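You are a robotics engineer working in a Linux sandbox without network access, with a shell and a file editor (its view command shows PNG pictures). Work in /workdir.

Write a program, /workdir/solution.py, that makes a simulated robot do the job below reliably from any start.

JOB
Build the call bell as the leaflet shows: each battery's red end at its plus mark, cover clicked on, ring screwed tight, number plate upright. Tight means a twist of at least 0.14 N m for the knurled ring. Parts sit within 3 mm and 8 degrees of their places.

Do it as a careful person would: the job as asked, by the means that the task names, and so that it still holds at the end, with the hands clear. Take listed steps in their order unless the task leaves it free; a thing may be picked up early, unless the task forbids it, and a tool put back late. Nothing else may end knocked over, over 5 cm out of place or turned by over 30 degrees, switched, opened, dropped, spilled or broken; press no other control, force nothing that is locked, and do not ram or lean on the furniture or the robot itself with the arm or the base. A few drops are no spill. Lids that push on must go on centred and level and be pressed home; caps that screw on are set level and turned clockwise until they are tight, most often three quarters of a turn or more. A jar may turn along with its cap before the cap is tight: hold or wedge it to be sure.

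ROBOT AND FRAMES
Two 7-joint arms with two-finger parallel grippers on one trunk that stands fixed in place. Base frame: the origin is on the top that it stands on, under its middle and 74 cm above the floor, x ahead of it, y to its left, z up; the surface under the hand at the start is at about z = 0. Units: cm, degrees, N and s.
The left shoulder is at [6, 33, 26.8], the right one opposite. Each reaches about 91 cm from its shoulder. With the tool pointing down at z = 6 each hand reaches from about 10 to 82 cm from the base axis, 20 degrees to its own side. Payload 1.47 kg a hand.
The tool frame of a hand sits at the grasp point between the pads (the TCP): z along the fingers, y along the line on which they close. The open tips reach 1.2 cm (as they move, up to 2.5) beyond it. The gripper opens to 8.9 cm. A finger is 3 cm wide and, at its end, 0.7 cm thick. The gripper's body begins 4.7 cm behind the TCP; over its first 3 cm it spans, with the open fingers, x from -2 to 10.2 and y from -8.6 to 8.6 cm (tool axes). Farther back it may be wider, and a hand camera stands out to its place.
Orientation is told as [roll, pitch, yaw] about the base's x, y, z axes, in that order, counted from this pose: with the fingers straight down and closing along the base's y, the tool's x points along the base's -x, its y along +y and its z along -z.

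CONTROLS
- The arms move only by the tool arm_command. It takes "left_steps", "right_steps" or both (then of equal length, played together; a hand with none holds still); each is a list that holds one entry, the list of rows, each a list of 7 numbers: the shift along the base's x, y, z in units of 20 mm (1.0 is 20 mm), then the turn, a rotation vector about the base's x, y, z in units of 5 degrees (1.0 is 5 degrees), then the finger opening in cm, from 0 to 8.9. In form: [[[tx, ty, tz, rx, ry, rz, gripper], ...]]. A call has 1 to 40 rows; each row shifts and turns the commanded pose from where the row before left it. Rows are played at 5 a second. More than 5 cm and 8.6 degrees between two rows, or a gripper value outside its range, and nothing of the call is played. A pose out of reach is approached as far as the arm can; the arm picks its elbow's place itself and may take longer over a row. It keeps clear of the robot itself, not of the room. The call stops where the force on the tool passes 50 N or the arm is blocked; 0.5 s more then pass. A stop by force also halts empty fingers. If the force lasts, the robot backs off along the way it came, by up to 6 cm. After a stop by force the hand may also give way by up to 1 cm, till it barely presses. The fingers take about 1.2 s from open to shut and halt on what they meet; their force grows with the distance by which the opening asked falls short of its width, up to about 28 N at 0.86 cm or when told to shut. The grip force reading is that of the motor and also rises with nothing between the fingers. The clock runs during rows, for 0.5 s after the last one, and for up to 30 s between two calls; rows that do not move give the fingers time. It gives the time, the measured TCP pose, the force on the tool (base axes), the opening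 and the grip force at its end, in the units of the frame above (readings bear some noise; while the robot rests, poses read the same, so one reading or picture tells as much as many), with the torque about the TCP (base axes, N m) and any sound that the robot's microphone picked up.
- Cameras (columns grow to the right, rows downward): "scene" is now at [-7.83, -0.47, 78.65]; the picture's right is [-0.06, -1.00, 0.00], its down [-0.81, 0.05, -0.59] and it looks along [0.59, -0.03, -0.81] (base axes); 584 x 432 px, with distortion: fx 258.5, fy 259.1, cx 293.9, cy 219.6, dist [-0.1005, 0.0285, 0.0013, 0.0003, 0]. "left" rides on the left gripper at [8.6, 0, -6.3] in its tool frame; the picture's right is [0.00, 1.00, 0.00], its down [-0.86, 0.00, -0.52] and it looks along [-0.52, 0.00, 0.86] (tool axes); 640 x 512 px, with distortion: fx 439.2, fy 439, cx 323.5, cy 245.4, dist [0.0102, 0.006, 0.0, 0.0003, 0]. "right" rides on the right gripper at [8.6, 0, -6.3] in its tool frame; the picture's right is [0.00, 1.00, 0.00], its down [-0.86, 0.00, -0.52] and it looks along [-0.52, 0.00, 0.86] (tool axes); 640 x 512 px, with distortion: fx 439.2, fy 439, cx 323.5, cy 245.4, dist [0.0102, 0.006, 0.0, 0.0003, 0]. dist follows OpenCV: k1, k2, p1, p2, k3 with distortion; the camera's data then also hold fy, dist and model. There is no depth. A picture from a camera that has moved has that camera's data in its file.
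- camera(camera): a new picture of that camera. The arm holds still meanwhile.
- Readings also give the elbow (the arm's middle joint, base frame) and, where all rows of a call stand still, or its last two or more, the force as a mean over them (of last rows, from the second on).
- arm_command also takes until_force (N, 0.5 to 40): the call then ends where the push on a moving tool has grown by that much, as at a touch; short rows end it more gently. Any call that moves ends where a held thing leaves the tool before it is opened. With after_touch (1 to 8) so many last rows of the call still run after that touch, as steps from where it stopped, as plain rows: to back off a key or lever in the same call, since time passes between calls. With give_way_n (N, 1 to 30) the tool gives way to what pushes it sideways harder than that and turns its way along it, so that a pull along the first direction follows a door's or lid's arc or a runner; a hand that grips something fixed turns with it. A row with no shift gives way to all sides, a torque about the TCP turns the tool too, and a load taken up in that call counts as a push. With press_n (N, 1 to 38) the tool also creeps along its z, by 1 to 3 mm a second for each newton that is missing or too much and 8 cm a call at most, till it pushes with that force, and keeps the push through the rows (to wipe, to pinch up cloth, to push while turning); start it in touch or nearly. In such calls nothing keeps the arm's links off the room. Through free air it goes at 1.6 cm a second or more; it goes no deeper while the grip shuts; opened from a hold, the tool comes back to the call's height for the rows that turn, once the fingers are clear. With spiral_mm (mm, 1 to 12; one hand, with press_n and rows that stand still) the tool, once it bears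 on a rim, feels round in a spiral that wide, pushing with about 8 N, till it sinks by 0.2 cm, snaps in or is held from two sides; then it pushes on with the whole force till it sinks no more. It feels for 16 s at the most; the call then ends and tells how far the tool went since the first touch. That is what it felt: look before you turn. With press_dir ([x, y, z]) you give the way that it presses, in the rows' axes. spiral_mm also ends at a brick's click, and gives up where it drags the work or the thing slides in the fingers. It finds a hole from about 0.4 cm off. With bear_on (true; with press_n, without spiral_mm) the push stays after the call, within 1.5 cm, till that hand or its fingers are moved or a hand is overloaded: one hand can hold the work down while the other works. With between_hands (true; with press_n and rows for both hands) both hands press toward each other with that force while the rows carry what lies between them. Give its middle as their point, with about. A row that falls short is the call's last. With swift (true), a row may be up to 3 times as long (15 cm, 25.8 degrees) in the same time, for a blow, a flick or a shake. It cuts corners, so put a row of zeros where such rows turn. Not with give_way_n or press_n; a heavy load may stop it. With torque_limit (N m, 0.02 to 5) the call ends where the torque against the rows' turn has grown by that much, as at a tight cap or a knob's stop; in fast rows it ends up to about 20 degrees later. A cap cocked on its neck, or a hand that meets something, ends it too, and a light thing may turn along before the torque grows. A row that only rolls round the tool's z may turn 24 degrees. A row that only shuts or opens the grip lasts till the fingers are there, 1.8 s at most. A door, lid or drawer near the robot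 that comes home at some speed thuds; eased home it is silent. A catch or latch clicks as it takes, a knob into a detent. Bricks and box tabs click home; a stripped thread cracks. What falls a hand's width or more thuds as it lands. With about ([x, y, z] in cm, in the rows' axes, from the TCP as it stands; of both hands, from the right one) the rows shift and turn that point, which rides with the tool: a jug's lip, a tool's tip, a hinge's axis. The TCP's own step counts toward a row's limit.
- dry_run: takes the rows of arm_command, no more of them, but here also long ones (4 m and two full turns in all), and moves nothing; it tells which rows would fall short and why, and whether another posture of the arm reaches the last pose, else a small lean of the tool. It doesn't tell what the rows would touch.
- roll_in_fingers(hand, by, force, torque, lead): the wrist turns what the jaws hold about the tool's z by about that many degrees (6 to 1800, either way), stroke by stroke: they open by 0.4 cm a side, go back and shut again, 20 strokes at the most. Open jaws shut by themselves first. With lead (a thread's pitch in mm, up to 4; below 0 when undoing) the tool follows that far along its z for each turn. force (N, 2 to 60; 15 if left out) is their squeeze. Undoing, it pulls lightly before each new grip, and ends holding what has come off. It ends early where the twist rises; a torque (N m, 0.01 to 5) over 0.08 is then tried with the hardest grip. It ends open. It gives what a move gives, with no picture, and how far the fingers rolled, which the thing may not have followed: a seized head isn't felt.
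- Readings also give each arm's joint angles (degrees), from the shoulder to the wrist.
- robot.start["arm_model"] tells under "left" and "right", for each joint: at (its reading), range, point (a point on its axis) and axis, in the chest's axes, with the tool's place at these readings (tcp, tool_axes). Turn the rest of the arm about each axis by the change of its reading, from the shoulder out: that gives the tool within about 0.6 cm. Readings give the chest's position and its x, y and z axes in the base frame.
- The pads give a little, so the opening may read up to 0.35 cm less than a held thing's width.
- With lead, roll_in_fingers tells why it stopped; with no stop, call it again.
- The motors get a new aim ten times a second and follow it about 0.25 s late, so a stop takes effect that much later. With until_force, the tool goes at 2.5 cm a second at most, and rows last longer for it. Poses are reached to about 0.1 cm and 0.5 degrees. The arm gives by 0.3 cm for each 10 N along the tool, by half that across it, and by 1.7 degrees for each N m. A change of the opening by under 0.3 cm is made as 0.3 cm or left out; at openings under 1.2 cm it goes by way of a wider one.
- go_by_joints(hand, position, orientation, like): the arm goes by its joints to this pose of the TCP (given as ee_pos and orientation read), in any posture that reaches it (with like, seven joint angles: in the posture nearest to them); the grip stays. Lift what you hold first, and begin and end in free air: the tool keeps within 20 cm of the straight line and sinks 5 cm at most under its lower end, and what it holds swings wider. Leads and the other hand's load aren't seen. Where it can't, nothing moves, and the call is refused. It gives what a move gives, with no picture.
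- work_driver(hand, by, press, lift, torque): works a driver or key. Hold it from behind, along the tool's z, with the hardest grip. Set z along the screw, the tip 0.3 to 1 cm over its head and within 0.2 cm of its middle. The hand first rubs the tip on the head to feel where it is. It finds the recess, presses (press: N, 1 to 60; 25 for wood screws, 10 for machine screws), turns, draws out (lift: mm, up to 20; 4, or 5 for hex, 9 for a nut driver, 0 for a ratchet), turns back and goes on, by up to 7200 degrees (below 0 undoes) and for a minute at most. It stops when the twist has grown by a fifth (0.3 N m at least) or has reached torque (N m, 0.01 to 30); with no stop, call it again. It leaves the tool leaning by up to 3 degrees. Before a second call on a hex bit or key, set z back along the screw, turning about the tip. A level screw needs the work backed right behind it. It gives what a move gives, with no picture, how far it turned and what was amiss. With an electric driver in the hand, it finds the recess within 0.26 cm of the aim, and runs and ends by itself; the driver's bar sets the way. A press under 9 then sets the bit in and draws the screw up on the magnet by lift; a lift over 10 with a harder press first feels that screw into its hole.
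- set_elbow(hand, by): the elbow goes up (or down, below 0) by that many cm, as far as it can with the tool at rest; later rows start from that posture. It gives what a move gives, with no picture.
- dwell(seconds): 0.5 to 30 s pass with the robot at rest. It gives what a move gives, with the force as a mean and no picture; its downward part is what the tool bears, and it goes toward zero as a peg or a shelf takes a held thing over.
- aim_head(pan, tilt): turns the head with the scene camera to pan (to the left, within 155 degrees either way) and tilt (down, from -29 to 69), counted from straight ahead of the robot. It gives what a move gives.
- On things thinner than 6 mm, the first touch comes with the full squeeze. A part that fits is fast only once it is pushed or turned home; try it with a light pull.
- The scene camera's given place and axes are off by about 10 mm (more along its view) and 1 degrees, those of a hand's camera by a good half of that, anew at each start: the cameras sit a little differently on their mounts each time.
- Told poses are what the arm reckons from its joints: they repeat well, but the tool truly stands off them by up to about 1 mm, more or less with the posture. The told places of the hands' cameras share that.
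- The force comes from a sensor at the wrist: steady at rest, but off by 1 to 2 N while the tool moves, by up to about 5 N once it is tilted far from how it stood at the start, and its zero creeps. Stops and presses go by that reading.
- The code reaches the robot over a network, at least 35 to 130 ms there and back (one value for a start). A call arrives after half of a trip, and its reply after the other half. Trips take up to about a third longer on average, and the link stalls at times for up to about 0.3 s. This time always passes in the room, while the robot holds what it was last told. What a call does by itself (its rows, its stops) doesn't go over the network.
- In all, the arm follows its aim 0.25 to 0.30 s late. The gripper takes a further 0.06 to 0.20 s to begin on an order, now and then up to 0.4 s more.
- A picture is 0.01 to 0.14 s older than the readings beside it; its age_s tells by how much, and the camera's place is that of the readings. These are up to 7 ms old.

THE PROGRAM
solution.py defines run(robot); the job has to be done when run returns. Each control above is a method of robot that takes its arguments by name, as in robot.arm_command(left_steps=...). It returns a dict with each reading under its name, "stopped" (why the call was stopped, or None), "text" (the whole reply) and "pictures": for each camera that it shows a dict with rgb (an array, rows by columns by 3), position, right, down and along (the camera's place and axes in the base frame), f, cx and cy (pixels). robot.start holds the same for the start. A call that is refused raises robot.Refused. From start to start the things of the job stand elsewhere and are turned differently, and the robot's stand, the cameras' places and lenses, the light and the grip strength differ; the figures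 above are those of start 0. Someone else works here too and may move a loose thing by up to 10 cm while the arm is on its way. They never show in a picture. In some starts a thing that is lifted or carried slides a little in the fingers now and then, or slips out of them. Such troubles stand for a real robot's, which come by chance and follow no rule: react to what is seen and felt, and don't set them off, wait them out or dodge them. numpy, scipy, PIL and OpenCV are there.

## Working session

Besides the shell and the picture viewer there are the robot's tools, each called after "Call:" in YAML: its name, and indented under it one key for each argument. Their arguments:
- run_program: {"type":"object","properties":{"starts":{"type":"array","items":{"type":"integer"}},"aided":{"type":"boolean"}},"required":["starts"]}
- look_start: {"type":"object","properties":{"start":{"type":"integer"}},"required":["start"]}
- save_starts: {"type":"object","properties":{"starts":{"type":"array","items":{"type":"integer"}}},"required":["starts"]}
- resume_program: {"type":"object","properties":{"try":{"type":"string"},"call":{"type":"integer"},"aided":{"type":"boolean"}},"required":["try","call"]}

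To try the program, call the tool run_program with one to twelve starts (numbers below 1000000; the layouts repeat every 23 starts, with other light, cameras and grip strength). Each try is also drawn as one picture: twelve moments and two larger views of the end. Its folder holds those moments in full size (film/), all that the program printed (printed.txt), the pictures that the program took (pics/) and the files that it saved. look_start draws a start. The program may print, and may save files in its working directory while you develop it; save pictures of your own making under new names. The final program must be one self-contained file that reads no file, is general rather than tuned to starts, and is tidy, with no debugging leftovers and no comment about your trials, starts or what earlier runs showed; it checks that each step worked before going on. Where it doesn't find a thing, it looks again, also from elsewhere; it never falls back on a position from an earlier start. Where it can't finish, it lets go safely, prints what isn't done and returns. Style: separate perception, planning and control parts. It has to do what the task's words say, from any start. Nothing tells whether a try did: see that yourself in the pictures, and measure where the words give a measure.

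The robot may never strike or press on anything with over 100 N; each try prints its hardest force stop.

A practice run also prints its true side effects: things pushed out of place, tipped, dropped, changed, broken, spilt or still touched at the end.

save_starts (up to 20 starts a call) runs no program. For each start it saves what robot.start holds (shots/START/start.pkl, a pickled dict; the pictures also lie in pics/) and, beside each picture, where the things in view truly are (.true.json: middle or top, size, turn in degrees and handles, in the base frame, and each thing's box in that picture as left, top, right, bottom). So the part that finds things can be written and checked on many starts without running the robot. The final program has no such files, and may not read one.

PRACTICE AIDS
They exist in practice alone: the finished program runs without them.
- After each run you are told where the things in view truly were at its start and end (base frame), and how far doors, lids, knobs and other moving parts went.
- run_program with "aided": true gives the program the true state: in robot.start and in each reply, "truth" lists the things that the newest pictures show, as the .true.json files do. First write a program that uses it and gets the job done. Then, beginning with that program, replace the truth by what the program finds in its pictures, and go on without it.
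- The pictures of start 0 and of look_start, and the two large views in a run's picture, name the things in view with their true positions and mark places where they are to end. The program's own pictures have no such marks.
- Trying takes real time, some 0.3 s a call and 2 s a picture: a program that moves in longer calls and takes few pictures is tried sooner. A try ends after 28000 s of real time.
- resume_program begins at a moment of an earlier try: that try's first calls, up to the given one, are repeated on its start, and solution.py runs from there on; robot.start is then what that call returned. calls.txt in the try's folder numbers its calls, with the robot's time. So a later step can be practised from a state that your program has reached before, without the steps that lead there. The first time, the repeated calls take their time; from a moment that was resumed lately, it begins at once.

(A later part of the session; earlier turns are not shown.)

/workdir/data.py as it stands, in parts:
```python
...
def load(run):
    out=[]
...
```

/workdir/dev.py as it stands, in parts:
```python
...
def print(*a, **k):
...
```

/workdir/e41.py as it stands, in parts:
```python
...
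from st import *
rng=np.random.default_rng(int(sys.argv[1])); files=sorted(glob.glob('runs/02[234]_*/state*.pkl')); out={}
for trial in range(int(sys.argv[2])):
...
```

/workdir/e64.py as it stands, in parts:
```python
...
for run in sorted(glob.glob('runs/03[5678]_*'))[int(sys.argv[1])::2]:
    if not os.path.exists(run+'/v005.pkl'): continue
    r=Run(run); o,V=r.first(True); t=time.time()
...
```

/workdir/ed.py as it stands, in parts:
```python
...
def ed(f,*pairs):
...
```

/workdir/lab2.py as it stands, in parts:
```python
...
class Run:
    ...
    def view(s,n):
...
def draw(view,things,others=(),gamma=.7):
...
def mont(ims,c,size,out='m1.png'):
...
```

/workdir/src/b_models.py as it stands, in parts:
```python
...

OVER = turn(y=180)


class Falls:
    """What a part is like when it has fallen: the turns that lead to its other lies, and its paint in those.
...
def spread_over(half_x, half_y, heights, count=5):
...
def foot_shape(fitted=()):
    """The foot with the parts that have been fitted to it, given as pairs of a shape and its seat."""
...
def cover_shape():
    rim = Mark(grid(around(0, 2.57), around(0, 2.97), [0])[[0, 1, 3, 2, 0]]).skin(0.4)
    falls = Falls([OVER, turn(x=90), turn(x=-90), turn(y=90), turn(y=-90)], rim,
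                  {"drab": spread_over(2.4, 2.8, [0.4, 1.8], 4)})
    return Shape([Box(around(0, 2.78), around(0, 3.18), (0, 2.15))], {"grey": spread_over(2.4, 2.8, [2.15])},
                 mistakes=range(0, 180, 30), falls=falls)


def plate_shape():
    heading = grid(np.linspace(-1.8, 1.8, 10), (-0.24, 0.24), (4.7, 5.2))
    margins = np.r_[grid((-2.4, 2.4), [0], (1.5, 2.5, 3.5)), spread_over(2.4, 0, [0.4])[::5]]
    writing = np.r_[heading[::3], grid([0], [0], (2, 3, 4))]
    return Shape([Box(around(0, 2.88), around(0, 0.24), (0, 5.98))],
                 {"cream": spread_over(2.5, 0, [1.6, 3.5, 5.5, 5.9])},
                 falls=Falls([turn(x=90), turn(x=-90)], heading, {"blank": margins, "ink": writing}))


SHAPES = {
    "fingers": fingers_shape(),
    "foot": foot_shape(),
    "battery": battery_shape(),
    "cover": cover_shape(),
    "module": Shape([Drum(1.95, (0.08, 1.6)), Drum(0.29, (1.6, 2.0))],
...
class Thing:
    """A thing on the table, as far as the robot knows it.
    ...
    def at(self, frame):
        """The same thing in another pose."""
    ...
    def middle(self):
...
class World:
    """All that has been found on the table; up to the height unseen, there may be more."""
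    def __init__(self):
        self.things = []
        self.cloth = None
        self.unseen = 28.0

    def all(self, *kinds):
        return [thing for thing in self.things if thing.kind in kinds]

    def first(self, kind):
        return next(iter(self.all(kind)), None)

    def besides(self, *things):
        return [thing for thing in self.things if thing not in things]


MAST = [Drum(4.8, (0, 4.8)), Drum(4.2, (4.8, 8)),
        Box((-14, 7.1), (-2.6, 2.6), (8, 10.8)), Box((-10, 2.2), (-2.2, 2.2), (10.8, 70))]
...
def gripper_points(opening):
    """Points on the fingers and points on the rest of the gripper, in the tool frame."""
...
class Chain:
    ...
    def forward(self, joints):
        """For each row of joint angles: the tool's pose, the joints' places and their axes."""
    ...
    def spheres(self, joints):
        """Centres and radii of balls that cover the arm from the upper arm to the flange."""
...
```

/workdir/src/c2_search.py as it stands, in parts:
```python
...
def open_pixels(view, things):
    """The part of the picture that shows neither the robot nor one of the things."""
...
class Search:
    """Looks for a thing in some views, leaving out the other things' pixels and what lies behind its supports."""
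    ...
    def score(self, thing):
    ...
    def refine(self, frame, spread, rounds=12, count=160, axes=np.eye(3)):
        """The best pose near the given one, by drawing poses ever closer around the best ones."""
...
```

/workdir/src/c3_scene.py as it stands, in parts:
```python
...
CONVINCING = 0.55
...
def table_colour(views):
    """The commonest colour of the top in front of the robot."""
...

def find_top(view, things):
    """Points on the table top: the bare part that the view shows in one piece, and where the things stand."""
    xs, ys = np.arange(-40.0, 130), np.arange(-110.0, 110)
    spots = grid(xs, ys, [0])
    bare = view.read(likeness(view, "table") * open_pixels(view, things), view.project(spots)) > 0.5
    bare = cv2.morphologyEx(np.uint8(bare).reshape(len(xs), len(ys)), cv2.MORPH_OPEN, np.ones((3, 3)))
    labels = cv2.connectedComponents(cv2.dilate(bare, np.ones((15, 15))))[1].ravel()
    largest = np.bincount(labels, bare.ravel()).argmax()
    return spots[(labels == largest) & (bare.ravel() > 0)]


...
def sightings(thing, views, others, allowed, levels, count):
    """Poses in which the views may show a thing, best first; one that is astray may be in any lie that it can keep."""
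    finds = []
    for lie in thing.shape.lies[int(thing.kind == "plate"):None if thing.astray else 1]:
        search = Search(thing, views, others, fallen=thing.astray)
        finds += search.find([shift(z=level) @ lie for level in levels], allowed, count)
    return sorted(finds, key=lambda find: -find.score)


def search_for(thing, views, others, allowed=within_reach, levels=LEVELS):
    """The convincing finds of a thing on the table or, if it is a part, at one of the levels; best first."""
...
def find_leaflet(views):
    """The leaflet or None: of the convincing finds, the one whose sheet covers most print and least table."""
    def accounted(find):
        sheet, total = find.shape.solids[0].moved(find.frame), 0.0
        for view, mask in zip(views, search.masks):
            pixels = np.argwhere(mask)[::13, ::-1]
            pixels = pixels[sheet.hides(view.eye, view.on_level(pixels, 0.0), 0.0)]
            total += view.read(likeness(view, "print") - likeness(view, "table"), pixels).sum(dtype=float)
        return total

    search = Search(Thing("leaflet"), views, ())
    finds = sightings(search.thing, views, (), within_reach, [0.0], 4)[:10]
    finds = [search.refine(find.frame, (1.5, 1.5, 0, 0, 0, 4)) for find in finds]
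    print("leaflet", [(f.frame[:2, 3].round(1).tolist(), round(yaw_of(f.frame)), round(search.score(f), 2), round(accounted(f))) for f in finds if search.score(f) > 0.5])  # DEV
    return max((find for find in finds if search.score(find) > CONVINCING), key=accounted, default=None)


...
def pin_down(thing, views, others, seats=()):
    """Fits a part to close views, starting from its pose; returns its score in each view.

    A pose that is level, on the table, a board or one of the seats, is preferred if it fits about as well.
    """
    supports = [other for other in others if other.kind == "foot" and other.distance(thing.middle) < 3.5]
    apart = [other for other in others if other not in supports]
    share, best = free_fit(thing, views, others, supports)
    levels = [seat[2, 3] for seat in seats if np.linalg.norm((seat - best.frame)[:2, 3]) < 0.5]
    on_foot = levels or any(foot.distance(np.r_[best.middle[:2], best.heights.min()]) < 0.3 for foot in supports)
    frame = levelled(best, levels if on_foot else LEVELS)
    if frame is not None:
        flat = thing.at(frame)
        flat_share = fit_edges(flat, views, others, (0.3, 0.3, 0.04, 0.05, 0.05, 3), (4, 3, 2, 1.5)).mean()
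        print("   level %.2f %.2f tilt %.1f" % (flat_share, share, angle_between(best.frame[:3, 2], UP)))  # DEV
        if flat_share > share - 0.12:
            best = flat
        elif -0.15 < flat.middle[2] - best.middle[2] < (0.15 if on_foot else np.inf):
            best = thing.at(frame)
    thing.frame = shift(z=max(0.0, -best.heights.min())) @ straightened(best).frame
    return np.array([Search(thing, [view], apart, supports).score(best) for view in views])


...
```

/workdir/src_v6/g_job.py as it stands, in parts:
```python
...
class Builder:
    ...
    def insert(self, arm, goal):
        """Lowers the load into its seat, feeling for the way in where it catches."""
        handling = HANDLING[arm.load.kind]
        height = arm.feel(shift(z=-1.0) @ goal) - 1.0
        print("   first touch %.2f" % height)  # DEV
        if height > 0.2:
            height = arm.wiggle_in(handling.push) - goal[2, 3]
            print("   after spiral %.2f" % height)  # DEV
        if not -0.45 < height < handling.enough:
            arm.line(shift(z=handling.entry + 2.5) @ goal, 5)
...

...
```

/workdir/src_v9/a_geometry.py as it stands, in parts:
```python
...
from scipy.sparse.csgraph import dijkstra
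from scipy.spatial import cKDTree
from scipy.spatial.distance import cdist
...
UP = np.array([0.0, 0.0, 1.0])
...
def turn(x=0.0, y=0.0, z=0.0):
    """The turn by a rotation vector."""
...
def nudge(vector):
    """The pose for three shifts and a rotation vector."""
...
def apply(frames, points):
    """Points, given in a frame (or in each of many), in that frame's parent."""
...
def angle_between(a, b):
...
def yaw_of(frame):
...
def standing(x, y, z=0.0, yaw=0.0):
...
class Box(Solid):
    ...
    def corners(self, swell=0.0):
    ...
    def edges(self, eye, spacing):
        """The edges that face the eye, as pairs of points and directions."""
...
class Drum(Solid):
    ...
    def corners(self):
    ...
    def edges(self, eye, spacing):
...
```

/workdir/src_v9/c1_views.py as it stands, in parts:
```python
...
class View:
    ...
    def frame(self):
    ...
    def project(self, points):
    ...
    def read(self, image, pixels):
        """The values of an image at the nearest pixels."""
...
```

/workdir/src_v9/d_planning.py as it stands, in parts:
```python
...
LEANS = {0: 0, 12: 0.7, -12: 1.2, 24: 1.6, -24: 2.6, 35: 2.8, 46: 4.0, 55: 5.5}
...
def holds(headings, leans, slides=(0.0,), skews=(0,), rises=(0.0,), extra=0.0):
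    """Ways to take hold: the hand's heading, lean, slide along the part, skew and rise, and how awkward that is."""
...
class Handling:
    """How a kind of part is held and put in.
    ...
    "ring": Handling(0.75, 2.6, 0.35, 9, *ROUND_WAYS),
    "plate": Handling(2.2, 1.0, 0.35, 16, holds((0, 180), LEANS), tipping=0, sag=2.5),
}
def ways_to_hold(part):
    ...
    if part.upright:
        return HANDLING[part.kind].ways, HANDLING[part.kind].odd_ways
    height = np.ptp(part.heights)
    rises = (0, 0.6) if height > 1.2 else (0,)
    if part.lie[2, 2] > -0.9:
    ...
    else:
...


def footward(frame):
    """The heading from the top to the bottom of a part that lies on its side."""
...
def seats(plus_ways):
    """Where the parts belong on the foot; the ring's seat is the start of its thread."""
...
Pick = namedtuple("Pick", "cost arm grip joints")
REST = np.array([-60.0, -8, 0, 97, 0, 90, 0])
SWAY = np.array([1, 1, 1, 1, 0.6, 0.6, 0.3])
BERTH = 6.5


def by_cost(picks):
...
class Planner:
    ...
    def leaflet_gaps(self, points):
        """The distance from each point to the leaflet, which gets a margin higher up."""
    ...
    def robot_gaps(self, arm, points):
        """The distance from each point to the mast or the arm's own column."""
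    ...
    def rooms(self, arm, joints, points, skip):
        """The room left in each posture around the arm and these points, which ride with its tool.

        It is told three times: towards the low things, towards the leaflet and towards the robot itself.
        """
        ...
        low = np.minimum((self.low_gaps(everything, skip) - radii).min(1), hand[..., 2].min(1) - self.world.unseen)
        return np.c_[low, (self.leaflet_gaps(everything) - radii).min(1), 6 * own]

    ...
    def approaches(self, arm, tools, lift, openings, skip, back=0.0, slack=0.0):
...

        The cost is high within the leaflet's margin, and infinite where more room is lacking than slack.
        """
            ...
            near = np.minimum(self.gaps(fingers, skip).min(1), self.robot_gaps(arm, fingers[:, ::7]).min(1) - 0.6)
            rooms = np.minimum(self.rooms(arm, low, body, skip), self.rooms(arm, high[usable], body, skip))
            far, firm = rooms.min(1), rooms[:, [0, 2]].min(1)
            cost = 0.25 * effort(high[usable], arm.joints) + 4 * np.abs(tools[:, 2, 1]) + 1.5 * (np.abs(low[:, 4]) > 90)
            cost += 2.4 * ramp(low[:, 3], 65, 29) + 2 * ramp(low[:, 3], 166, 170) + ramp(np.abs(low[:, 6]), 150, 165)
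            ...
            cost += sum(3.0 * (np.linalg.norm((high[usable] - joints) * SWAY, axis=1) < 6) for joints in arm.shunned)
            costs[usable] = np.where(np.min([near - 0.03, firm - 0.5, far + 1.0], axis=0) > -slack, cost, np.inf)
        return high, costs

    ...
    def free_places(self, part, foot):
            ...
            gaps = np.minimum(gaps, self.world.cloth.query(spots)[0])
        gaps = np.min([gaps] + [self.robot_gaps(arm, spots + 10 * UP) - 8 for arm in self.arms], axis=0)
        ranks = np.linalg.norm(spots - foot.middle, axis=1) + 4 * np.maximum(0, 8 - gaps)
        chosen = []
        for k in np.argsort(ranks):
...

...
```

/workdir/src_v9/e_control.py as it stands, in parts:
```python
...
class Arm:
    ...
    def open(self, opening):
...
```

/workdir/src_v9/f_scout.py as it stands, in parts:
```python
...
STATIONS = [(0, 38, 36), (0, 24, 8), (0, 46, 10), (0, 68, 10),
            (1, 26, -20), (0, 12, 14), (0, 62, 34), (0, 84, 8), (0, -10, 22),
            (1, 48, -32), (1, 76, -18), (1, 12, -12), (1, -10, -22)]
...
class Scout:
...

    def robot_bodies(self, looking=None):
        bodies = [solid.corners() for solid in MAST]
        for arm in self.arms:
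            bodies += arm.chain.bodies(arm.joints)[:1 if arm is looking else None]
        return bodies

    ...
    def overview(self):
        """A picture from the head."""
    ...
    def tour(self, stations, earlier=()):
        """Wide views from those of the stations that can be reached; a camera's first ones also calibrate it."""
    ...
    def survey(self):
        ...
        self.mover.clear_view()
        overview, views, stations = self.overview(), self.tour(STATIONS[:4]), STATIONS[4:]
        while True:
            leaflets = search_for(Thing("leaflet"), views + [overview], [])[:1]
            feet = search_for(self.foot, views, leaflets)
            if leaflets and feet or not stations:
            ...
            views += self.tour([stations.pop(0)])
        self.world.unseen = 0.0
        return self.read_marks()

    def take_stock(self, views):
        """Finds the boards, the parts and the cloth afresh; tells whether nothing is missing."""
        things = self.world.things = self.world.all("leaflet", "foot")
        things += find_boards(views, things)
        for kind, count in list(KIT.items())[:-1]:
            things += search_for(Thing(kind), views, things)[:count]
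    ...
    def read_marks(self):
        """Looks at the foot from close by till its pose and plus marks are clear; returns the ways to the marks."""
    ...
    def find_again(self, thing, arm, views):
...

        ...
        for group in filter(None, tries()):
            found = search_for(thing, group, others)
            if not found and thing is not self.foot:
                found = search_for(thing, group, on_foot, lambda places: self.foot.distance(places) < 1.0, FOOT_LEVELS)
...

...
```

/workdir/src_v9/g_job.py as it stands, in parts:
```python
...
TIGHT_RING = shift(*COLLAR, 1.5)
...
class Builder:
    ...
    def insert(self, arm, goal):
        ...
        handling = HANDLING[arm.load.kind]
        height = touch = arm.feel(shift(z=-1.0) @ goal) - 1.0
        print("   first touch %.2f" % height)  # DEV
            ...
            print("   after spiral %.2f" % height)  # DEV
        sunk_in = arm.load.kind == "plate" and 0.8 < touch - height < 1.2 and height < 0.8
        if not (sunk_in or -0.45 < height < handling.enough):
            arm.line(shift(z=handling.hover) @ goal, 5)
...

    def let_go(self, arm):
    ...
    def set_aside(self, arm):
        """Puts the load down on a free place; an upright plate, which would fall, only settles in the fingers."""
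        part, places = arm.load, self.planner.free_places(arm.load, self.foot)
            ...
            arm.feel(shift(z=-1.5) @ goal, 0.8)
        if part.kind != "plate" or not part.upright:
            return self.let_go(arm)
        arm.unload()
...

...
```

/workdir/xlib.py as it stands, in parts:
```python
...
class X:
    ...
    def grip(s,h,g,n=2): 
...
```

```bash
cd /workdir && cat > p1.py <<'E'
from ed import ed
ed('a_geometry.py','from scipy.spatial import cKDTree','from scipy.spatial import ConvexHull, cKDTree')
ed('c3_scene.py','''def find_top(view, things):
    """Points on the table top: the bare part that the view shows in one piece, and where the things stand."""''',
'''def find_top(view, things):
    """Points all over the bare table top, as far as the view shows it in one piece."""''')
ed('b_models.py','''        self.cloth = None
        self.unseen = 28.0
''','''        self.cloth = None
        self.unseen = 28.0
        self.edges = np.zeros((1, 3))

    def set_top(self, points):
        """Takes the table top to reach as far as these points and the things on it."""
        points = np.concatenate([points] + [apply(thing.frame, thing.shape.corners) for thing in self.things])
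        self.edges = ConvexHull(points[:, :2]).equations

    def overhang(self, points):
        """How far each point lies beyond the table's edge."""
        return (points[..., :2] @ self.edges[:, :2].T + self.edges[:, 2]).max(-1)
''')
ed('d_planning.py','REST = np.array([-60.0, -8, 0, 97, 0, 90, 0])','REST = np.array([-50.0, -28, 0, 90, 0, 118, 0])',
'BERTH = 6.5\n','BERTH = 6.5\nFENCE = 28.0  # cm beyond the table\'s edge, where the unknown room begins\n',
'''        It is told three times: towards the low things, towards the leaflet and towards the robot itself.''',
'''        It is told four times: towards the low things, the leaflet, the robot itself and the fence round the table.''',
'''        return np.c_[low, (self.leaflet_gaps(everything) - radii).min(1), 6 * own]''',
'''        fence = FENCE - (self.world.overhang(everything) + radii).max(1)
        return np.c_[low, (self.leaflet_gaps(everything) - radii).min(1), 6 * own, fence]''',
'''        The cost is high within the leaflet's margin, and infinite where more room is lacking than slack.''',
'''        The cost is infinite where more room is lacking than slack.''',
'''            rooms = np.minimum(self.rooms(arm, low, body, skip), self.rooms(arm, high[usable], body, skip))
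            far, firm = rooms.min(1), rooms[:, [0, 2]].min(1)
''','''            far = np.minimum(self.rooms(arm, low, body, skip), self.rooms(arm, high[usable], body, skip)).min(1)
''',
'np.min([near - 0.03, firm - 0.5, far + 1.0], axis=0)','np.minimum(near - 0.03, far - 0.5)',
'''        gaps = np.min([gaps] + [self.robot_gaps(arm, spots + 10 * UP) - 8 for arm in self.arms], axis=0)
''','''        gaps = np.min([gaps] + [self.robot_gaps(arm, spots + 10 * UP) - 8 for arm in self.arms], axis=0)
        gaps = np.minimum(gaps, -self.world.overhang(spots) - 5)
''',
'Handling(2.2, 1.0, 0.35, 16, holds((0, 180), LEANS), tipping=0, sag=2.5)','Handling(2.2, 1.0, 0.7, 16, holds((0, 180), LEANS), sag=2.5)',
'    height = np.ptp(part.heights)\n','    height = np.ptp(part.at(part.lie).heights)\n')
ed('g_job.py','''        sunk_in = arm.load.kind == "plate" and 0.8 < touch - height < 1.2 and height < 0.8
        if not (sunk_in or -0.45 < height < handling.enough):''','''        if not -0.45 < height < handling.enough:''',
'height = touch = arm.feel','height = arm.feel',
'''an upright plate, which would fall, only settles in the fingers."""''','''an upright plate, held by its faces, only settles in the fingers."""''',
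'''        if part.kind != "plate" or not part.upright:
            return self.let_go(arm)''','''        if arm.grip.width > 1 or not part.upright:
            return self.let_go(arm)''')
ed('f_scout.py','''    def robot_bodies(self, looking=None):
        bodies = [solid.corners() for solid in MAST]
''','''    def robot_bodies(self, looking=None):
        """What of the robot may be in the picture of the arm that is looking, or of the head."""
        bodies = [solid.corners() for solid in MAST if looking]
''',
'''        overview, views, stations = self.overview(), self.tour(STATIONS[:4]), STATIONS[4:]
        while True:
            leaflets = search_for(Thing("leaflet"), views + [overview], [])[:1]
''','''        overview = self.overview()
        self.note_top(overview)
        views, stations = self.tour(STATIONS[:4]), STATIONS[4:]
        while True:
            leaflets = list(filter(None, [find_leaflet(views + [overview])]))
''',
'''        self.world.unseen = 0.0
        return self.read_marks()
''','''        self.world.unseen = 0.0
        self.note_top(overview)
        return self.read_marks()

    def note_top(self, overview):
        """Notes how far the table reaches, on which the robot stands too."""
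        self.world.set_top(np.r_[find_top(overview, self.world.things), [arm.chain.shoulder for arm in self.arms]])
''',
'found = search_for(thing, group, others)\n','found = search_for(thing, group, others, lambda places: self.world.overhang(places) < 3)\n')
E
python p1.py; cat > e67.py <<'E'
exec(open('lab2.py').read())
import json
ims=[]; E={}
runs=sorted(glob.glob('runs/03[3-8]_*'))[int(sys.argv[1])::2]
for run in runs:
    if not os.path.exists(run+'/v005.pkl'): continue
    r=Run(run); o,V=r.first(True); lay=int(run.split('start')[1])%23
    L=find_leaflet(V+[o])
    if L is None: print(run,'NONE'); continue
    sc=Search(L,V+[o],()).score(L)
    L.frame=Search(L,V,[]).refine(L.frame,(1.2,1.2,0,0,0,2)).frame
    T=[t for t in pickle.load(open(f'/tmp/truth{lay}.pkl','rb')) if 'leaflet' in t['name']][0]
    sh=[c.shoulder for c in r.ch.values()]
    w0=World(); w0.set_top(np.r_[find_top(o,[]),sh]); w=World(); w.things=[L]; P=np.r_[find_top(o,[L]),sh]; w.set_top(P); E[lay]=w.edges
    P0=find_top(o,[])
    rest=[]
    for ch in r.ch.values():
        c,rad=ch.spheres(REST); rest.append(int(max(w.overhang(apply(ch.forward(REST)[0],np.concatenate(gripper_points(8.9)))).max(),(w.overhang(c)+rad).max())))
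    print(run[5:].replace('start',''),lay,'d%.1f a%.0f s%.2f'%(np.linalg.norm(L.frame[:2,3]-T['centre'][:2]),(yaw_of(L.frame)-T['yaw']+180)%360-180,sc),'extra %.0f'%w.overhang(P0).max(),rest,end=' | ',flush=True)
pickle.dump(E,open('/tmp/edges%s.pkl'%sys.argv[1],'wb'))
E
(python e67.py 0 > o1.txt 2>&1 & python e67.py 1 > o2.txt 2>&1; wait); cat o1.txt; echo; cat o2.txt
```

```text
033_133 18 d0.1 a-0 s0.66 extra 0 [4, 18] | 033_135 20 d0.1 a-0 s0.63 extra 0 [16, 14] | 033_137 22 d0.7 a-0 s0.70 extra 0 [15, 24] | 033_139 1 d0.1 a-0 s0.57 extra 0 [19, 17] | 033_141 3 d0.2 a-0 s0.70 extra 0 [11, 26] | 033_143 5 d0.1 a-1 s0.64 extra 0 [4, 3] | 034_142 4 d0.6 a0 s0.71 extra 0 [21, 20] | 034_146 8 d0.3 a-0 s0.61 extra 0 [16, 20] | 034_148 10 d0.3 a-1 s0.65 extra 0 [14, 21] | 034_150 12 d0.1 a0 s0.71 extra 0 [18, 19] | 034_152 14 d0.0 a-0 s0.69 extra 0 [-2, 25] | 034_154 16 d0.2 a-1 s0.59 extra 0 [17, 22] | 035_142 4 d0.6 a0 s0.69 extra 0 [21, 20] | 035_149 11 d0.6 a0 s0.74 extra 0 [17, 24] | 035_157 19 d0.1 a-0 s0.73 extra 0 [14, 22] | 035_160 22 d0.2 a0 s0.69 extra 0 [14, 23] | 035_162 1 d0.3 a0 s0.67 extra 0 [19, 16] | 035_164 3 d0.3 a-0 s0.64 extra 0 [17, 21] | 036_166 5 d0.1 a-0 s0.67 extra 0 [5, 4] | 036_168 7 d0.8 a-0 s0.70 extra 0 [16, 23] | 036_170 9 d0.2 a-0 s0.66 extra 0 [14, 14] | 036_172 11 d0.2 a-0 s0.72 extra 0 [16, 22] | 036_174 13 d0.3 a-0 s0.65 extra 0 [16, 21] | 036_176 15 d0.4 a-0 s0.71 extra 0 [16, 22] | 037_178 17 d0.2 a0 s0.66 extra 0 [17, 20] | 037_180 19 d0.1 a-0 s0.69 extra 0 [15, 23] | 037_183 22 d1.2 a0 s0.74 extra 0 [13, 22] | 037_186 2 d0.1 a-0 s0.70 extra 0 [-4, 4] | 037_189 5 d0.1 a-0 s0.63 extra 0 [5, 4] | 038_202 18 d0.1 a-0 s0.67 extra 0 [6, 20] | 038_211 4 d0.5 a-1 s0.71 extra 0 [18, 18] | 038_221 14 d0.7 a-2 s0.70 extra 0 [0, 22] | 038_232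 2 d0.3 a-0 s0.71 extra 0 [2, 5] | 038_235 5 d0.2 a-1 s0.63 extra 0 [-6, 0] | 038_258 5 d0.3 a-0 s0.63 extra 0 [-8, -1] | 
033_134 19 d0.2 a-0 s0.68 extra 0 [13, 15] | 033_136 21 d0.6 a-0 s0.70 extra 0 [17, 20] | 033_138 0 d0.2 a-0 s0.60 extra 1 [21, 20] | 033_140 2 d0.1 a-0 s0.72 extra 0 [1, 4] | 033_142 4 d0.5 a0 s0.68 extra 0 [21, 16] | 033_144 6 d0.3 a-1 s0.69 extra 0 [19, 17] | 034_145 7 d0.9 a-0 s0.64 extra 0 [16, 21] | 034_147 9 d0.1 a-1 s0.68 extra 0 [15, 23] | 034_149 11 d1.2 a0 s0.71 extra 0 [17, 24] | 034_151 13 d0.9 a-0 s0.71 extra 0 [20, 20] | 034_153 15 d1.0 a-1 s0.66 extra 0 [17, 19] | 034_156 18 d0.1 a-0 s0.69 extra 0 [4, 18] | 035_146 8 d0.3 a-0 s0.62 extra 0 [16, 20] | 035_151 13 d0.6 a0 s0.66 extra 0 [20, 20] | 035_158 20 d0.3 a-0 s0.62 extra 0 [14, 22] | 035_161 0 d0.2 a-0 s0.74 extra 0 [22, 16] | 035_163 2 d0.1 a-0 s0.70 extra 0 [3, 7] | 036_165 4 d0.3 a-0 s0.59 extra 0 [20, 18] | 036_167 6 d0.5 a0 s0.62 extra 0 [17, 21] | 036_169 8 d0.1 a-0 s0.74 extra 0 [15, 22] | 036_171 10 d0.1 a-1 s0.75 extra 0 [16, 21] | 036_173 12 d0.1 a-1 s0.65 extra 0 [20, 18] | 036_175 14 d0.0 a-0 s0.72 extra 0 [0, 26] | 037_177 16 d0.3 a-0 s0.66 extra 0 [14, 13] | 037_179 18 d0.1 a-0 s0.65 extra 0 [0, 21] | 037_181 20 d0.6 a-0 s0.66 extra 0 [14, 24] | 037_185 1 d0.2 a-0 s0.64 extra 0 [15, 22] | 037_187 3 d0.1 a-0 s0.70 extra 0 [13, 24] | 038_198 14 d0.1 a-0 s0.71 extra 0 [0, 25] | 038_209 2 d0.3 a-0 s0.71 extra 0 [3, 3] | 038_212 5 d0.1 a-0 s0.75 extra 0 [4, 3] | 038_225 18 d0.1 a-0 s0.73 extra 0 [4, 21] | 038_234 4 d0.2 a0 s0.68 extra 0 [15, 21] | 038_244 14 d0.1 a-0 s0.71 extra 0 [0, 22] | 
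```

```bash
cd /workdir && cat > p1.py <<'E'
from ed import ed
ed('c3_scene.py','def find_top(view, things):','def find_top(view):','open_pixels(view, things), view.project(spots)) > 0.5','open_pixels(view, ()), view.project(spots)) > 0.5',
'if search.score(find) > CONVINCING), key=accounted','if search.score(find) > 0.45), key=accounted',
'of the convincing finds, the one whose sheet','of the likely finds, the one whose sheet',
'''    print("leaflet", [(f.frame[:2, 3].round(1).tolist(), round(yaw_of(f.frame)), round(search.score(f), 2), round(accounted(f))) for f in finds if search.score(f) > 0.5])  # DEV
''','')
ed('d_planning.py','FENCE = 28.0','FENCE = 30.0')
ed('f_scout.py','''        self.note_top(overview)
        views,''','''        top = np.r_[find_top(overview), [arm.chain.shoulder for arm in self.arms]]
        self.world.set_top(top)
        views,''','''        self.note_top(overview)
        return self.read_marks()

    def note_top(self, overview):
        """Notes how far the table reaches, on which the robot stands too."""
        self.world.set_top(np.r_[find_top(overview, self.world.things), [arm.chain.shoulder for arm in self.arms]])
''','''        self.world.set_top(top)
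        return self.read_marks()
''')
E
python p1.py; grep -n "plate\|picture\|calibrate" runs/038_start202/log.txt | sed -n '/picture 7[6-9]/,$p' | cut -c1-170 | head -50; grep calibrate runs/038_start202/log.txt; cat dev_drop.py; python - <<'E'
exec(open('lab2.py').read())
r=Run('038_start202'); mont([draw(r.view(n),[]) for n in range(83,91)],4,(400,320))
E
```

```text
504:   #357 picture 76 right cpu 0.0
505:   imprint plate 273 44
513:   #364 picture 77 right cpu 0.0
518:   #368 picture 78 right cpu 0.0
530:plate: it did not go into its seat
533:   #378 picture 79 right cpu 0.0
538:   #382 picture 80 right cpu 0.0
546:plate: it did not go into its seat
555:   #395 picture 81 right cpu 0.0
556:   imprint plate 250 30
561:plate: the plate slipped out of the fingers
564:   #401 picture 82 right cpu 0.0
566:   #403 picture 83 right cpu 0.0
568:locate plate [20.95 14.55  1.74] yaw 127.6 tilt 95.7 [0.   0.34]
569:again plate [([39.3, 13.5, 0.2], 0.59)]
571:   #405 picture 84 right cpu 0.0
573:   #407 picture 85 right cpu 0.0
574:locate plate [37.91 15.33  2.61] yaw -165.2 tilt 64.3 [0.44 0.4 ]
575:again plate []
577:   #409 picture 86 right cpu 0.0
578:again plate []
580:   #411 picture 87 right cpu 0.0
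581:again plate [([33.3, 22.7, 3.7], 0.56)]
583:   #413 picture 88 right cpu 0.0
585:   #415 picture 89 right cpu 0.0
587:locate plate [37.68 15.49  2.64] yaw -166.1 tilt 81.4 [0.27 0.61]
589:   #417 picture 90 right cpu 0.0
591:   #419 picture 91 right cpu 0.0
593:locate plate [38.24 15.74  1.78] yaw -156.5 tilt 67.8 [0.26 0.61]
594:again plate []
596:   #421 picture 92 right cpu 0.0
597:again plate []
599:   #423 picture 93 right cpu 0.0
600:again plate []
604:   #427 picture 94 left cpu 0.0
606:   #429 picture 95 left cpu 0.0
608:   #431 picture 96 left cpu 0.0
610:   #433 picture 97 left cpu 0.0
611:again plate [([38.5, 42.3, 4.0], 0.47)]
613:   #435 picture 98 left cpu 0.0
615:   #437 picture 99 left cpu 0.0
616:locate plate [37.81 40.8   4.03] yaw 36.3 tilt 11.4 [0.61 0.12]
618:   #439 picture 100 left cpu 0.0
620:   #441 picture 101 left cpu 0.0
621:locate plate [41.96 44.23  4.15] yaw 37.3 tilt 17.9 [0.22 0.64]
622:again plate [([39.0, 42.1, 4.0], 0.5)]
623:plate: the plate cannot be made out clearly
625:   #443 picture 102 left cpu 0.0
627:   #445 picture 103 left cpu 0.0
631:   #447 picture 104 left cpu 0.0
calibrate [1. 1. 1. 1.] [-0.5015, 0.0854, 0.7908, -0.9375, 0.1178, 0.1283]
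calibrate [1. 1. 1. 1.] [0.2543, -0.5955, 0.5805, 1.0497, -0.4787, -0.0395]


# ---- test scenario: overturn the parts first, then build (not part of the final program) ----
_ways, _ginit, _shelving, _placing = ways_to_hold, Grip.__init__, Planner.shelving, Planner.placing
_REV = [False]
def ways_to_hold(part):
    if _REV[0] and part.upright and part.kind != 'plate':
        headings = range(0, 360, 90) if part.shape.axis is None else ALL_ROUND
        return holds(headings, FORWARD_LEANS | BACKWARD_LEANS, (0, -0.45, -0.8)), holds(headings, LEANS)
    return _ways(part)
def _init(self, part, heading=0, *a):
    _ginit(self, part, heading, *a)
    if _REV[0] and part.kind != 'plate':
        lie = turn(z=-heading) @ part.lie; t = 90 if part.upright else HANDLING[part.kind].tipping
        self.lies = [part.shape.resting(f) for f in [turn(y=w * t) @ lie for w in (-1, 1)] if f[2, 2] < lie[2, 2] - 0.5] + [part.lie]
Grip.__init__ = _init
def _shelve(self, arm, part, grip, places, hold=None):
    c, g, j = _shelving(self, arm, part, grip, places, hold)
    if _REV[0] and c < np.inf and g[2, 2] > 0.9: c += 8
    return c, g, j
Planner.shelving = _shelve
_righting = Planner.righting
Planner.righting = lambda self, part, frames: np.zeros(len(frames)) if _REV[0] else _righting(self, part, frames)
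def _overturn(b, kind, sign):
    part = b.world.first(kind); goals = b.goals; b.goals = lambda part: [shift(z=-50)]
    for k in range(4):
        try:
            b.scout.locate(part, [])
            print('SCEN', kind, k, [t for t in _P[0].truth or [] if _NAMES.get(t['name']) == kind])
            if k: b.scout.look_at(b.mover.active, part.middle, [45])
            if part.frame[2, 2] < -0.8 or kind == 'plate' and k or k == 3: break
            arm = b.pick(part)
            if kind != 'plate':
                b.set_aside(arm); continue
            c, goal, joints = b.planner.placing(arm, part, arm.grip, [p @ turn(x=sign * 20) for p in b.planner.free_places(part, b.foot)], arm.hold)
            b.mover.travel(arm, [joints]); arm.feel(shift(z=-0.5) @ goal @ inverse(arm.hold), 2); arm.unload(); arm.open(5); arm.rise(7)
            part.frame = goal @ turn(x=-sign * 20) @ shift(z=0.24) @ turn(x=sign * 90)
        except Trouble as t:
            print('SCEN trouble', kind, t)
            if b.mover.active.load is not None: b.set_down(b.mover.active)
            if isinstance(t, Lost): break
    part.astray = True; b.goals = goals; b.restaged.clear()
_survey = Scout.survey
_B = []
_binit = Builder.__init__
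def _bi(self, robot): _binit(self, robot); _B.append(self)
Builder.__init__ = _bi
def _sv(self):
    r = _survey(self); b = _B[0]; _REV[0] = True
    sign = 1 if int(abs(self.foot.frame[0, 3]) * 10) % 2 else -1
    for kind in ('plate', 'ring', 'cover'): _overturn(b, kind, sign)
    _REV[0] = False; print('SCEN end')
    return r
Scout.survey = _sv
```

View /workdir/m1.png

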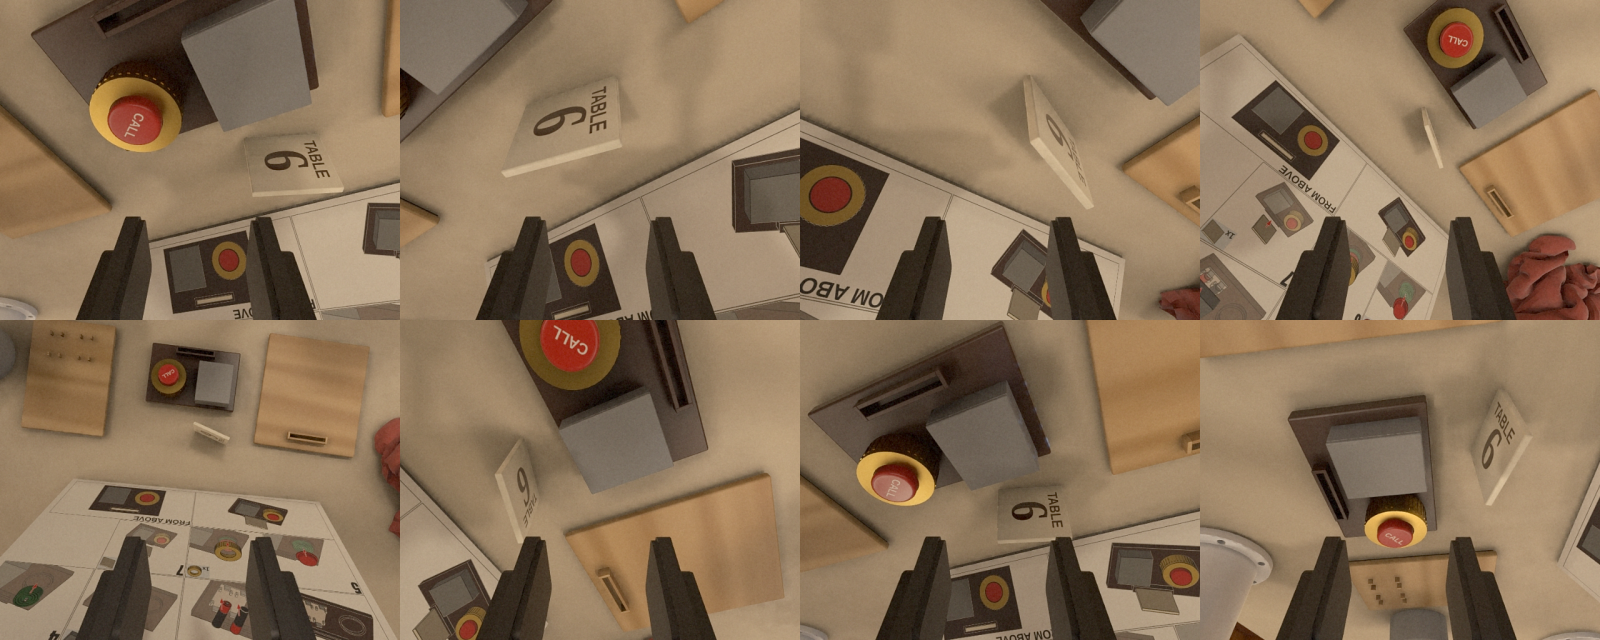

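```bash
cd /workdir && cat > p1.py <<'E'
from ed import ed
ed('b_models.py','''OVER = turn(y=180)
''','''OVER = turn(y=180)
BOX_FALLS = [OVER, turn(x=90), turn(x=-90), turn(y=90), turn(y=-90)]
''','''    falls = Falls([OVER, turn(x=90), turn(x=-90), turn(y=90), turn(y=-90)], rim,
                  {"drab": spread_over(2.4, 2.8, [0.4, 1.8], 4)})''','''    falls = Falls(BOX_FALLS, rim, {"drab": spread_over(2.4, 2.8, [0.4, 1.8], 4)})''',
'Falls([turn(x=90), turn(x=-90)], heading,','Falls(BOX_FALLS, heading,')
ed('c3_scene.py','thing.shape.lies[int(thing.kind == "plate"):None if thing.astray else 1]','thing.shape.lies[:None if thing.astray else 1]')
E
python p1.py; cat > e68.py <<'E'
"""replay every locate/again of an astray plate"""
exec(open('lab2.py').read())
def world(r,call):
    f=[f for f in sorted(glob.glob(r.d+'/state*.pkl')) if int(f[-7:-4])<=call][-1]; d=pickle.load(open(f,'rb'))
    T=[Thing(k,fr) for k,fr in d['things']]; foot=[t for t in T if t.kind=='foot'][0]; S=seats([1,-1]); S['ring']=[TIGHT_RING]
    foot.shape=foot_shape([(SHAPES[k],x) for k in S for x in S[k] if not any(t.kind==k for t in T)]); return T
def desc(t): return '%s lie%d yaw%.0f'%(t.middle.round(1),[l is t.lie for l in t.shape.lies].index(True),yaw_of(t.frame) if t.upright else footward(t.frame))
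for run in sys.argv[1:]:
    r=Run(run); pics=[]; cal={}; astray=False; cache={}; last=None; group=[]
    def view(n):
        if n not in cache:
            v=cache[n]=r.view(n); c=v.camera
            if not c.calibrated:
                ns=[k for k,h in pics if h==v.name][:4 if v.name=='left' else 3]; c.table=table_colour([r.view(k) for k in ns]); c.error=nudge(np.array(cal[v.name])); c.calibrated=True
        return cache[n]
    print(run); count=0
    for l in open(r.d+'/log.txt'):
        m=re.match(r'\s+#(\d+) picture (\d+) (\w+)',l)
        if m: call=int(m[1]); pics.append((int(m[2]),m[3])); group.append(int(m[2]))
        if l.startswith('calibrate'): cal[pics[-1][1]]=eval(l[l.rindex('['):])
        if l.startswith('plate: the plate slipped') or l.startswith('SCEN plate 0'): astray=True
        if l.startswith('plans') and count: astray=False
        if astray and l.startswith(('locate plate','again plate')) and count<14:
            count+=1; T=world(r,call); p=[t for t in T if t.kind=='plate'][0]; O=[t for t in T if t is not p]; p.astray=True; t0=time.time()
            if l.startswith('locate'):
                x=[float(a) for a in l[l.index('[')+1:l.index(']')].split()]; p.frame=standing(x[0],x[1],0,yaw_of(p.frame)); V=[view(n) for n,_ in pics[-2:]]
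                s=pin_down(p,V,O); print('  L',pics[-1][0],l[13:].strip(),'=>',desc(p),s,'tilt %.1f'%angle_between(p.up,UP),'%.0fs'%(time.time()-t0),flush=True); group=group[-1:]; first=True
            else:
                F=search_for(p,[view(n) for n in group[-4:]],O); print('  A',group[-4:],l[12:].strip()[:50],'=>',[(desc(f),round(f.score,2)) for f in F[:2]],'%.0fs'%(time.time()-t0),flush=True)
                if first or len(group)>1: group=[]
                first=False
E
grep -l "plate slipped\|SCEN plate" runs/0[23]*/log.txt | tr '\n' ' '; python e68.py 038_start202
```

```text
runs/024_start13/log.txt runs/025_start19/log.txt runs/025_start24/log.txt runs/026_start24/log.txt runs/026_start26/log.txt runs/027_start14/log.txt runs/027_start19/log.txt runs/027_start26/log.txt runs/030_start127/log.txt runs/034_start146/log.txt runs/034_start151/log.txt runs/035_start151/log.txt runs/038_start202/log.txt 038_start202
  L 83 [20.95 14.55  1.74] yaw 127.6 tilt 95.7 [0.   0.34] => [20.3 16.1  3.2] lie0 yaw-144 [0.58 0.16] tilt 17.3 3s
  A [83] [([39.3, 13.5, 0.2], 0.59)] => [('[37.4 17.3  2.9] lie4 yaw-160', 0.7), ('[39.3 13.6  0.2] lie2 yaw-64', 0.58)] 2s
  L 85 [37.91 15.33  2.61] yaw -165.2 tilt 64.3 [0.44 0.4 ] => [37.5 17.3  2.9] lie5 yaw-160 [0.71 0.74] tilt 0.0 3s
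  A [85] [] => [('[37.5 17.3  2.9] lie5 yaw-160', 0.74)] 2s
  A [86] [] => [] 2s
  A [86, 87] [([33.3, 22.7, 3.7], 0.56)] => [] 4s
  L 89 [37.68 15.49  2.64] yaw -166.1 tilt 81.4 [0.27 0.61] => [37.4 17.3  2.9] lie4 yaw-160 [0.68 0.65] tilt 0.0 3s
  L 91 [38.24 15.74  1.78] yaw -156.5 tilt 67.8 [0.26 0.61] => [37.5 17.4  2.9] lie5 yaw-160 [0.6  0.62] tilt 0.0 3s
  A [91] [] => [('[37.5 17.4  2.9] lie4 yaw-160', 0.61)] 2s
  A [92] [] => [('[37.5 17.5  2.9] lie5 yaw-159', 0.63)] 2s
  A [92, 93] [] => [('[37.3 17.4  3. ] lie1 yaw89', 0.57)] 4s
  A [94, 95, 96, 97] [([38.5, 42.3, 4.0], 0.47)] => [('[82.4 41.9  3. ] lie0 yaw73', 0.6)] 7s
  L 99 [37.81 40.8   4.03] yaw 36.3 tilt 11.4 [0.61 0.12] => [28.3 29.2  2.9] lie4 yaw-152 [0.25 0.  ] tilt 0.0 3s
  L 101 [41.96 44.23  4.15] yaw 37.3 tilt 17.9 [0.22 0.64] => [41.5 43.9  3.4] lie1 yaw-72 [0.2  0.18] tilt 2.6 3s
```

```bash
cd /workdir && (python e68.py 027_start14 027_start19 027_start26 > o1.txt 2>&1 & python e68.py 030_start127 034_start146 034_start151 035_start151 > o2.txt 2>&1; wait); cat o1.txt o2.txt | cut -c1-175 | head -60; python - <<'E'
import glob,re
for f in sorted(glob.glob('runs/03*/log.txt')):
    seq=[]
    for l in open(f):
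        if l.startswith('locate'):
            s=[float(x) for x in l[l.rindex('[')+1:l.rindex(']')].split()]; p=[round(float(x)) for x in l[l.index('[')+1:l.index(']')].split()]
            seq.append((l.split()[1],p[:2],s))
        elif l.startswith(('plans','   misfit')):
            if len(seq)>2: print(f[5:17],seq[0][0],[x[1:] for x in seq[:8]])
            seq=[]
E
```

```text
027_start14
  L 13 [45.76 32.44  4.06] yaw -140.5 tilt 0.0 [0.79 0.74] => [45.8 32.4  4.1] lie0 yaw-141 [0.79 0.74] tilt 0.0 4s
027_start19
  L 13 [68.49 32.46  3.34] yaw -148.3 tilt 159.8 [0.58 0.33] => [70.  30.1  0.2] lie3 yaw-61 [0.8  0.64] tilt 0.0 3s
  L 15 [69.95 30.17  0.24] yaw -151.7 tilt 90.0 [0.7  0.72] => [69.9 30.2  0.2] lie2 yaw-62 [0.7  0.72] tilt 0.0 2s
  L 117 [66.27 27.09  0.24] yaw 38.6 tilt 90.0 [0.84 0.7 ] => [66.3 27.1  0.2] lie3 yaw-51 [0.84 0.7 ] tilt 0.0 3s
027_start26
  L 13 [54.16 29.79  0.24] yaw -140.4 tilt 90.0 [0.79 0.8 ] => [54.2 29.8  0.2] lie2 yaw130 [0.79 0.8 ] tilt 0.0 3s
030_start127
  L 80 [47.96 -0.16  2.99] yaw 110.7 tilt 0.0 [0.8  0.71] => [48.  -0.2  3. ] lie0 yaw111 [0.8  0.67] tilt 0.0 4s
034_start146
  L 73 [41.95 21.64  0.24] yaw 127.4 tilt 90.0 [0.7  0.66] => [42.  21.6  0.2] lie3 yaw37 [0.7  0.66] tilt 0.0 3s
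034_start151
  L 76 [66.55  7.28  0.81] yaw 54.2 tilt 79.1 [0.49 0.37] => [66.5  7.2  1. ] lie3 yaw-38 [0.49 0.33] tilt 11.5 4s
  A [76] [] => [('[30.3 13.7  4. ] lie1 yaw71', 0.59)] 2s
  A [77] [([55.0, 0.9, 0.2], 0.8)] => [('[55.   0.9  0.2] lie2 yaw145', 0.79)] 2s
  L 80 [55.    0.87  0.24] yaw -125.5 tilt 90.0 [0.79 0.76] => [55.   0.9  0.2] lie3 yaw144 [0.76 0.73] tilt 0.0 4s
035_start151
  L 75 [70.84  2.74  3.93] yaw -167.3 tilt 0.0 [0.83 0.65] => [70.8  2.7  3.9] lie0 yaw-167 [0.84 0.65] tilt 0.0 3s
033_start142 battery [([19, 3], [0.0, 0.0]), ([6, 1], [0.0, 0.78]), ([6, 1], [0.76, 0.76])]
034_start150 battery [([49, 13], [0.63, 0.0]), ([50, 14], [0.31, 0.28]), ([48, -7], [0.72, 0.81])]
036_start175 battery [([81, 26], [0.74, 0.26]), ([81, 14], [0.0, 0.0]), ([81, 26], [0.82, 0.81])]
037_start185 ring [([78, 11], [0.65, 0.46]), ([78, 11], [0.55, 0.48]), ([78, 11], [0.78, 0.83])]
038_start202 plate [([21, 15], [0.0, 0.34]), ([38, 15], [0.44, 0.4]), ([38, 15], [0.27, 0.61]), ([38, 16], [0.26, 0.61]), ([38, 41], [0.61, 0.12]), ([42, 44], [0.22, 0.64]), ([39, 42], [0.39, 0.68]), ([40, 43], [0.45, 0.44])]
038_start202 plate [([33, 30], [0.26, 0.27]), ([40, 42], [0.4, 0.59]), ([44, 46], [0.56, 0.45]), ([50, 27], [0.47, 0.5]), ([51, 26], [0.44, 0.47]), ([39, 42], [0.71, 0.35])]
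038_start202 plate [([35, 39], [0.63, 0.27]), ([41, 43], [0.18, 0.7]), ([39, 43], [0.27, 0.58]), ([29, 64], [0.0, 0.51]), ([50, 26], [0.38, 0.52]), ([50, 27], [0.47, 0.36]), ([30, 26], [0.66, 0.49])]
```

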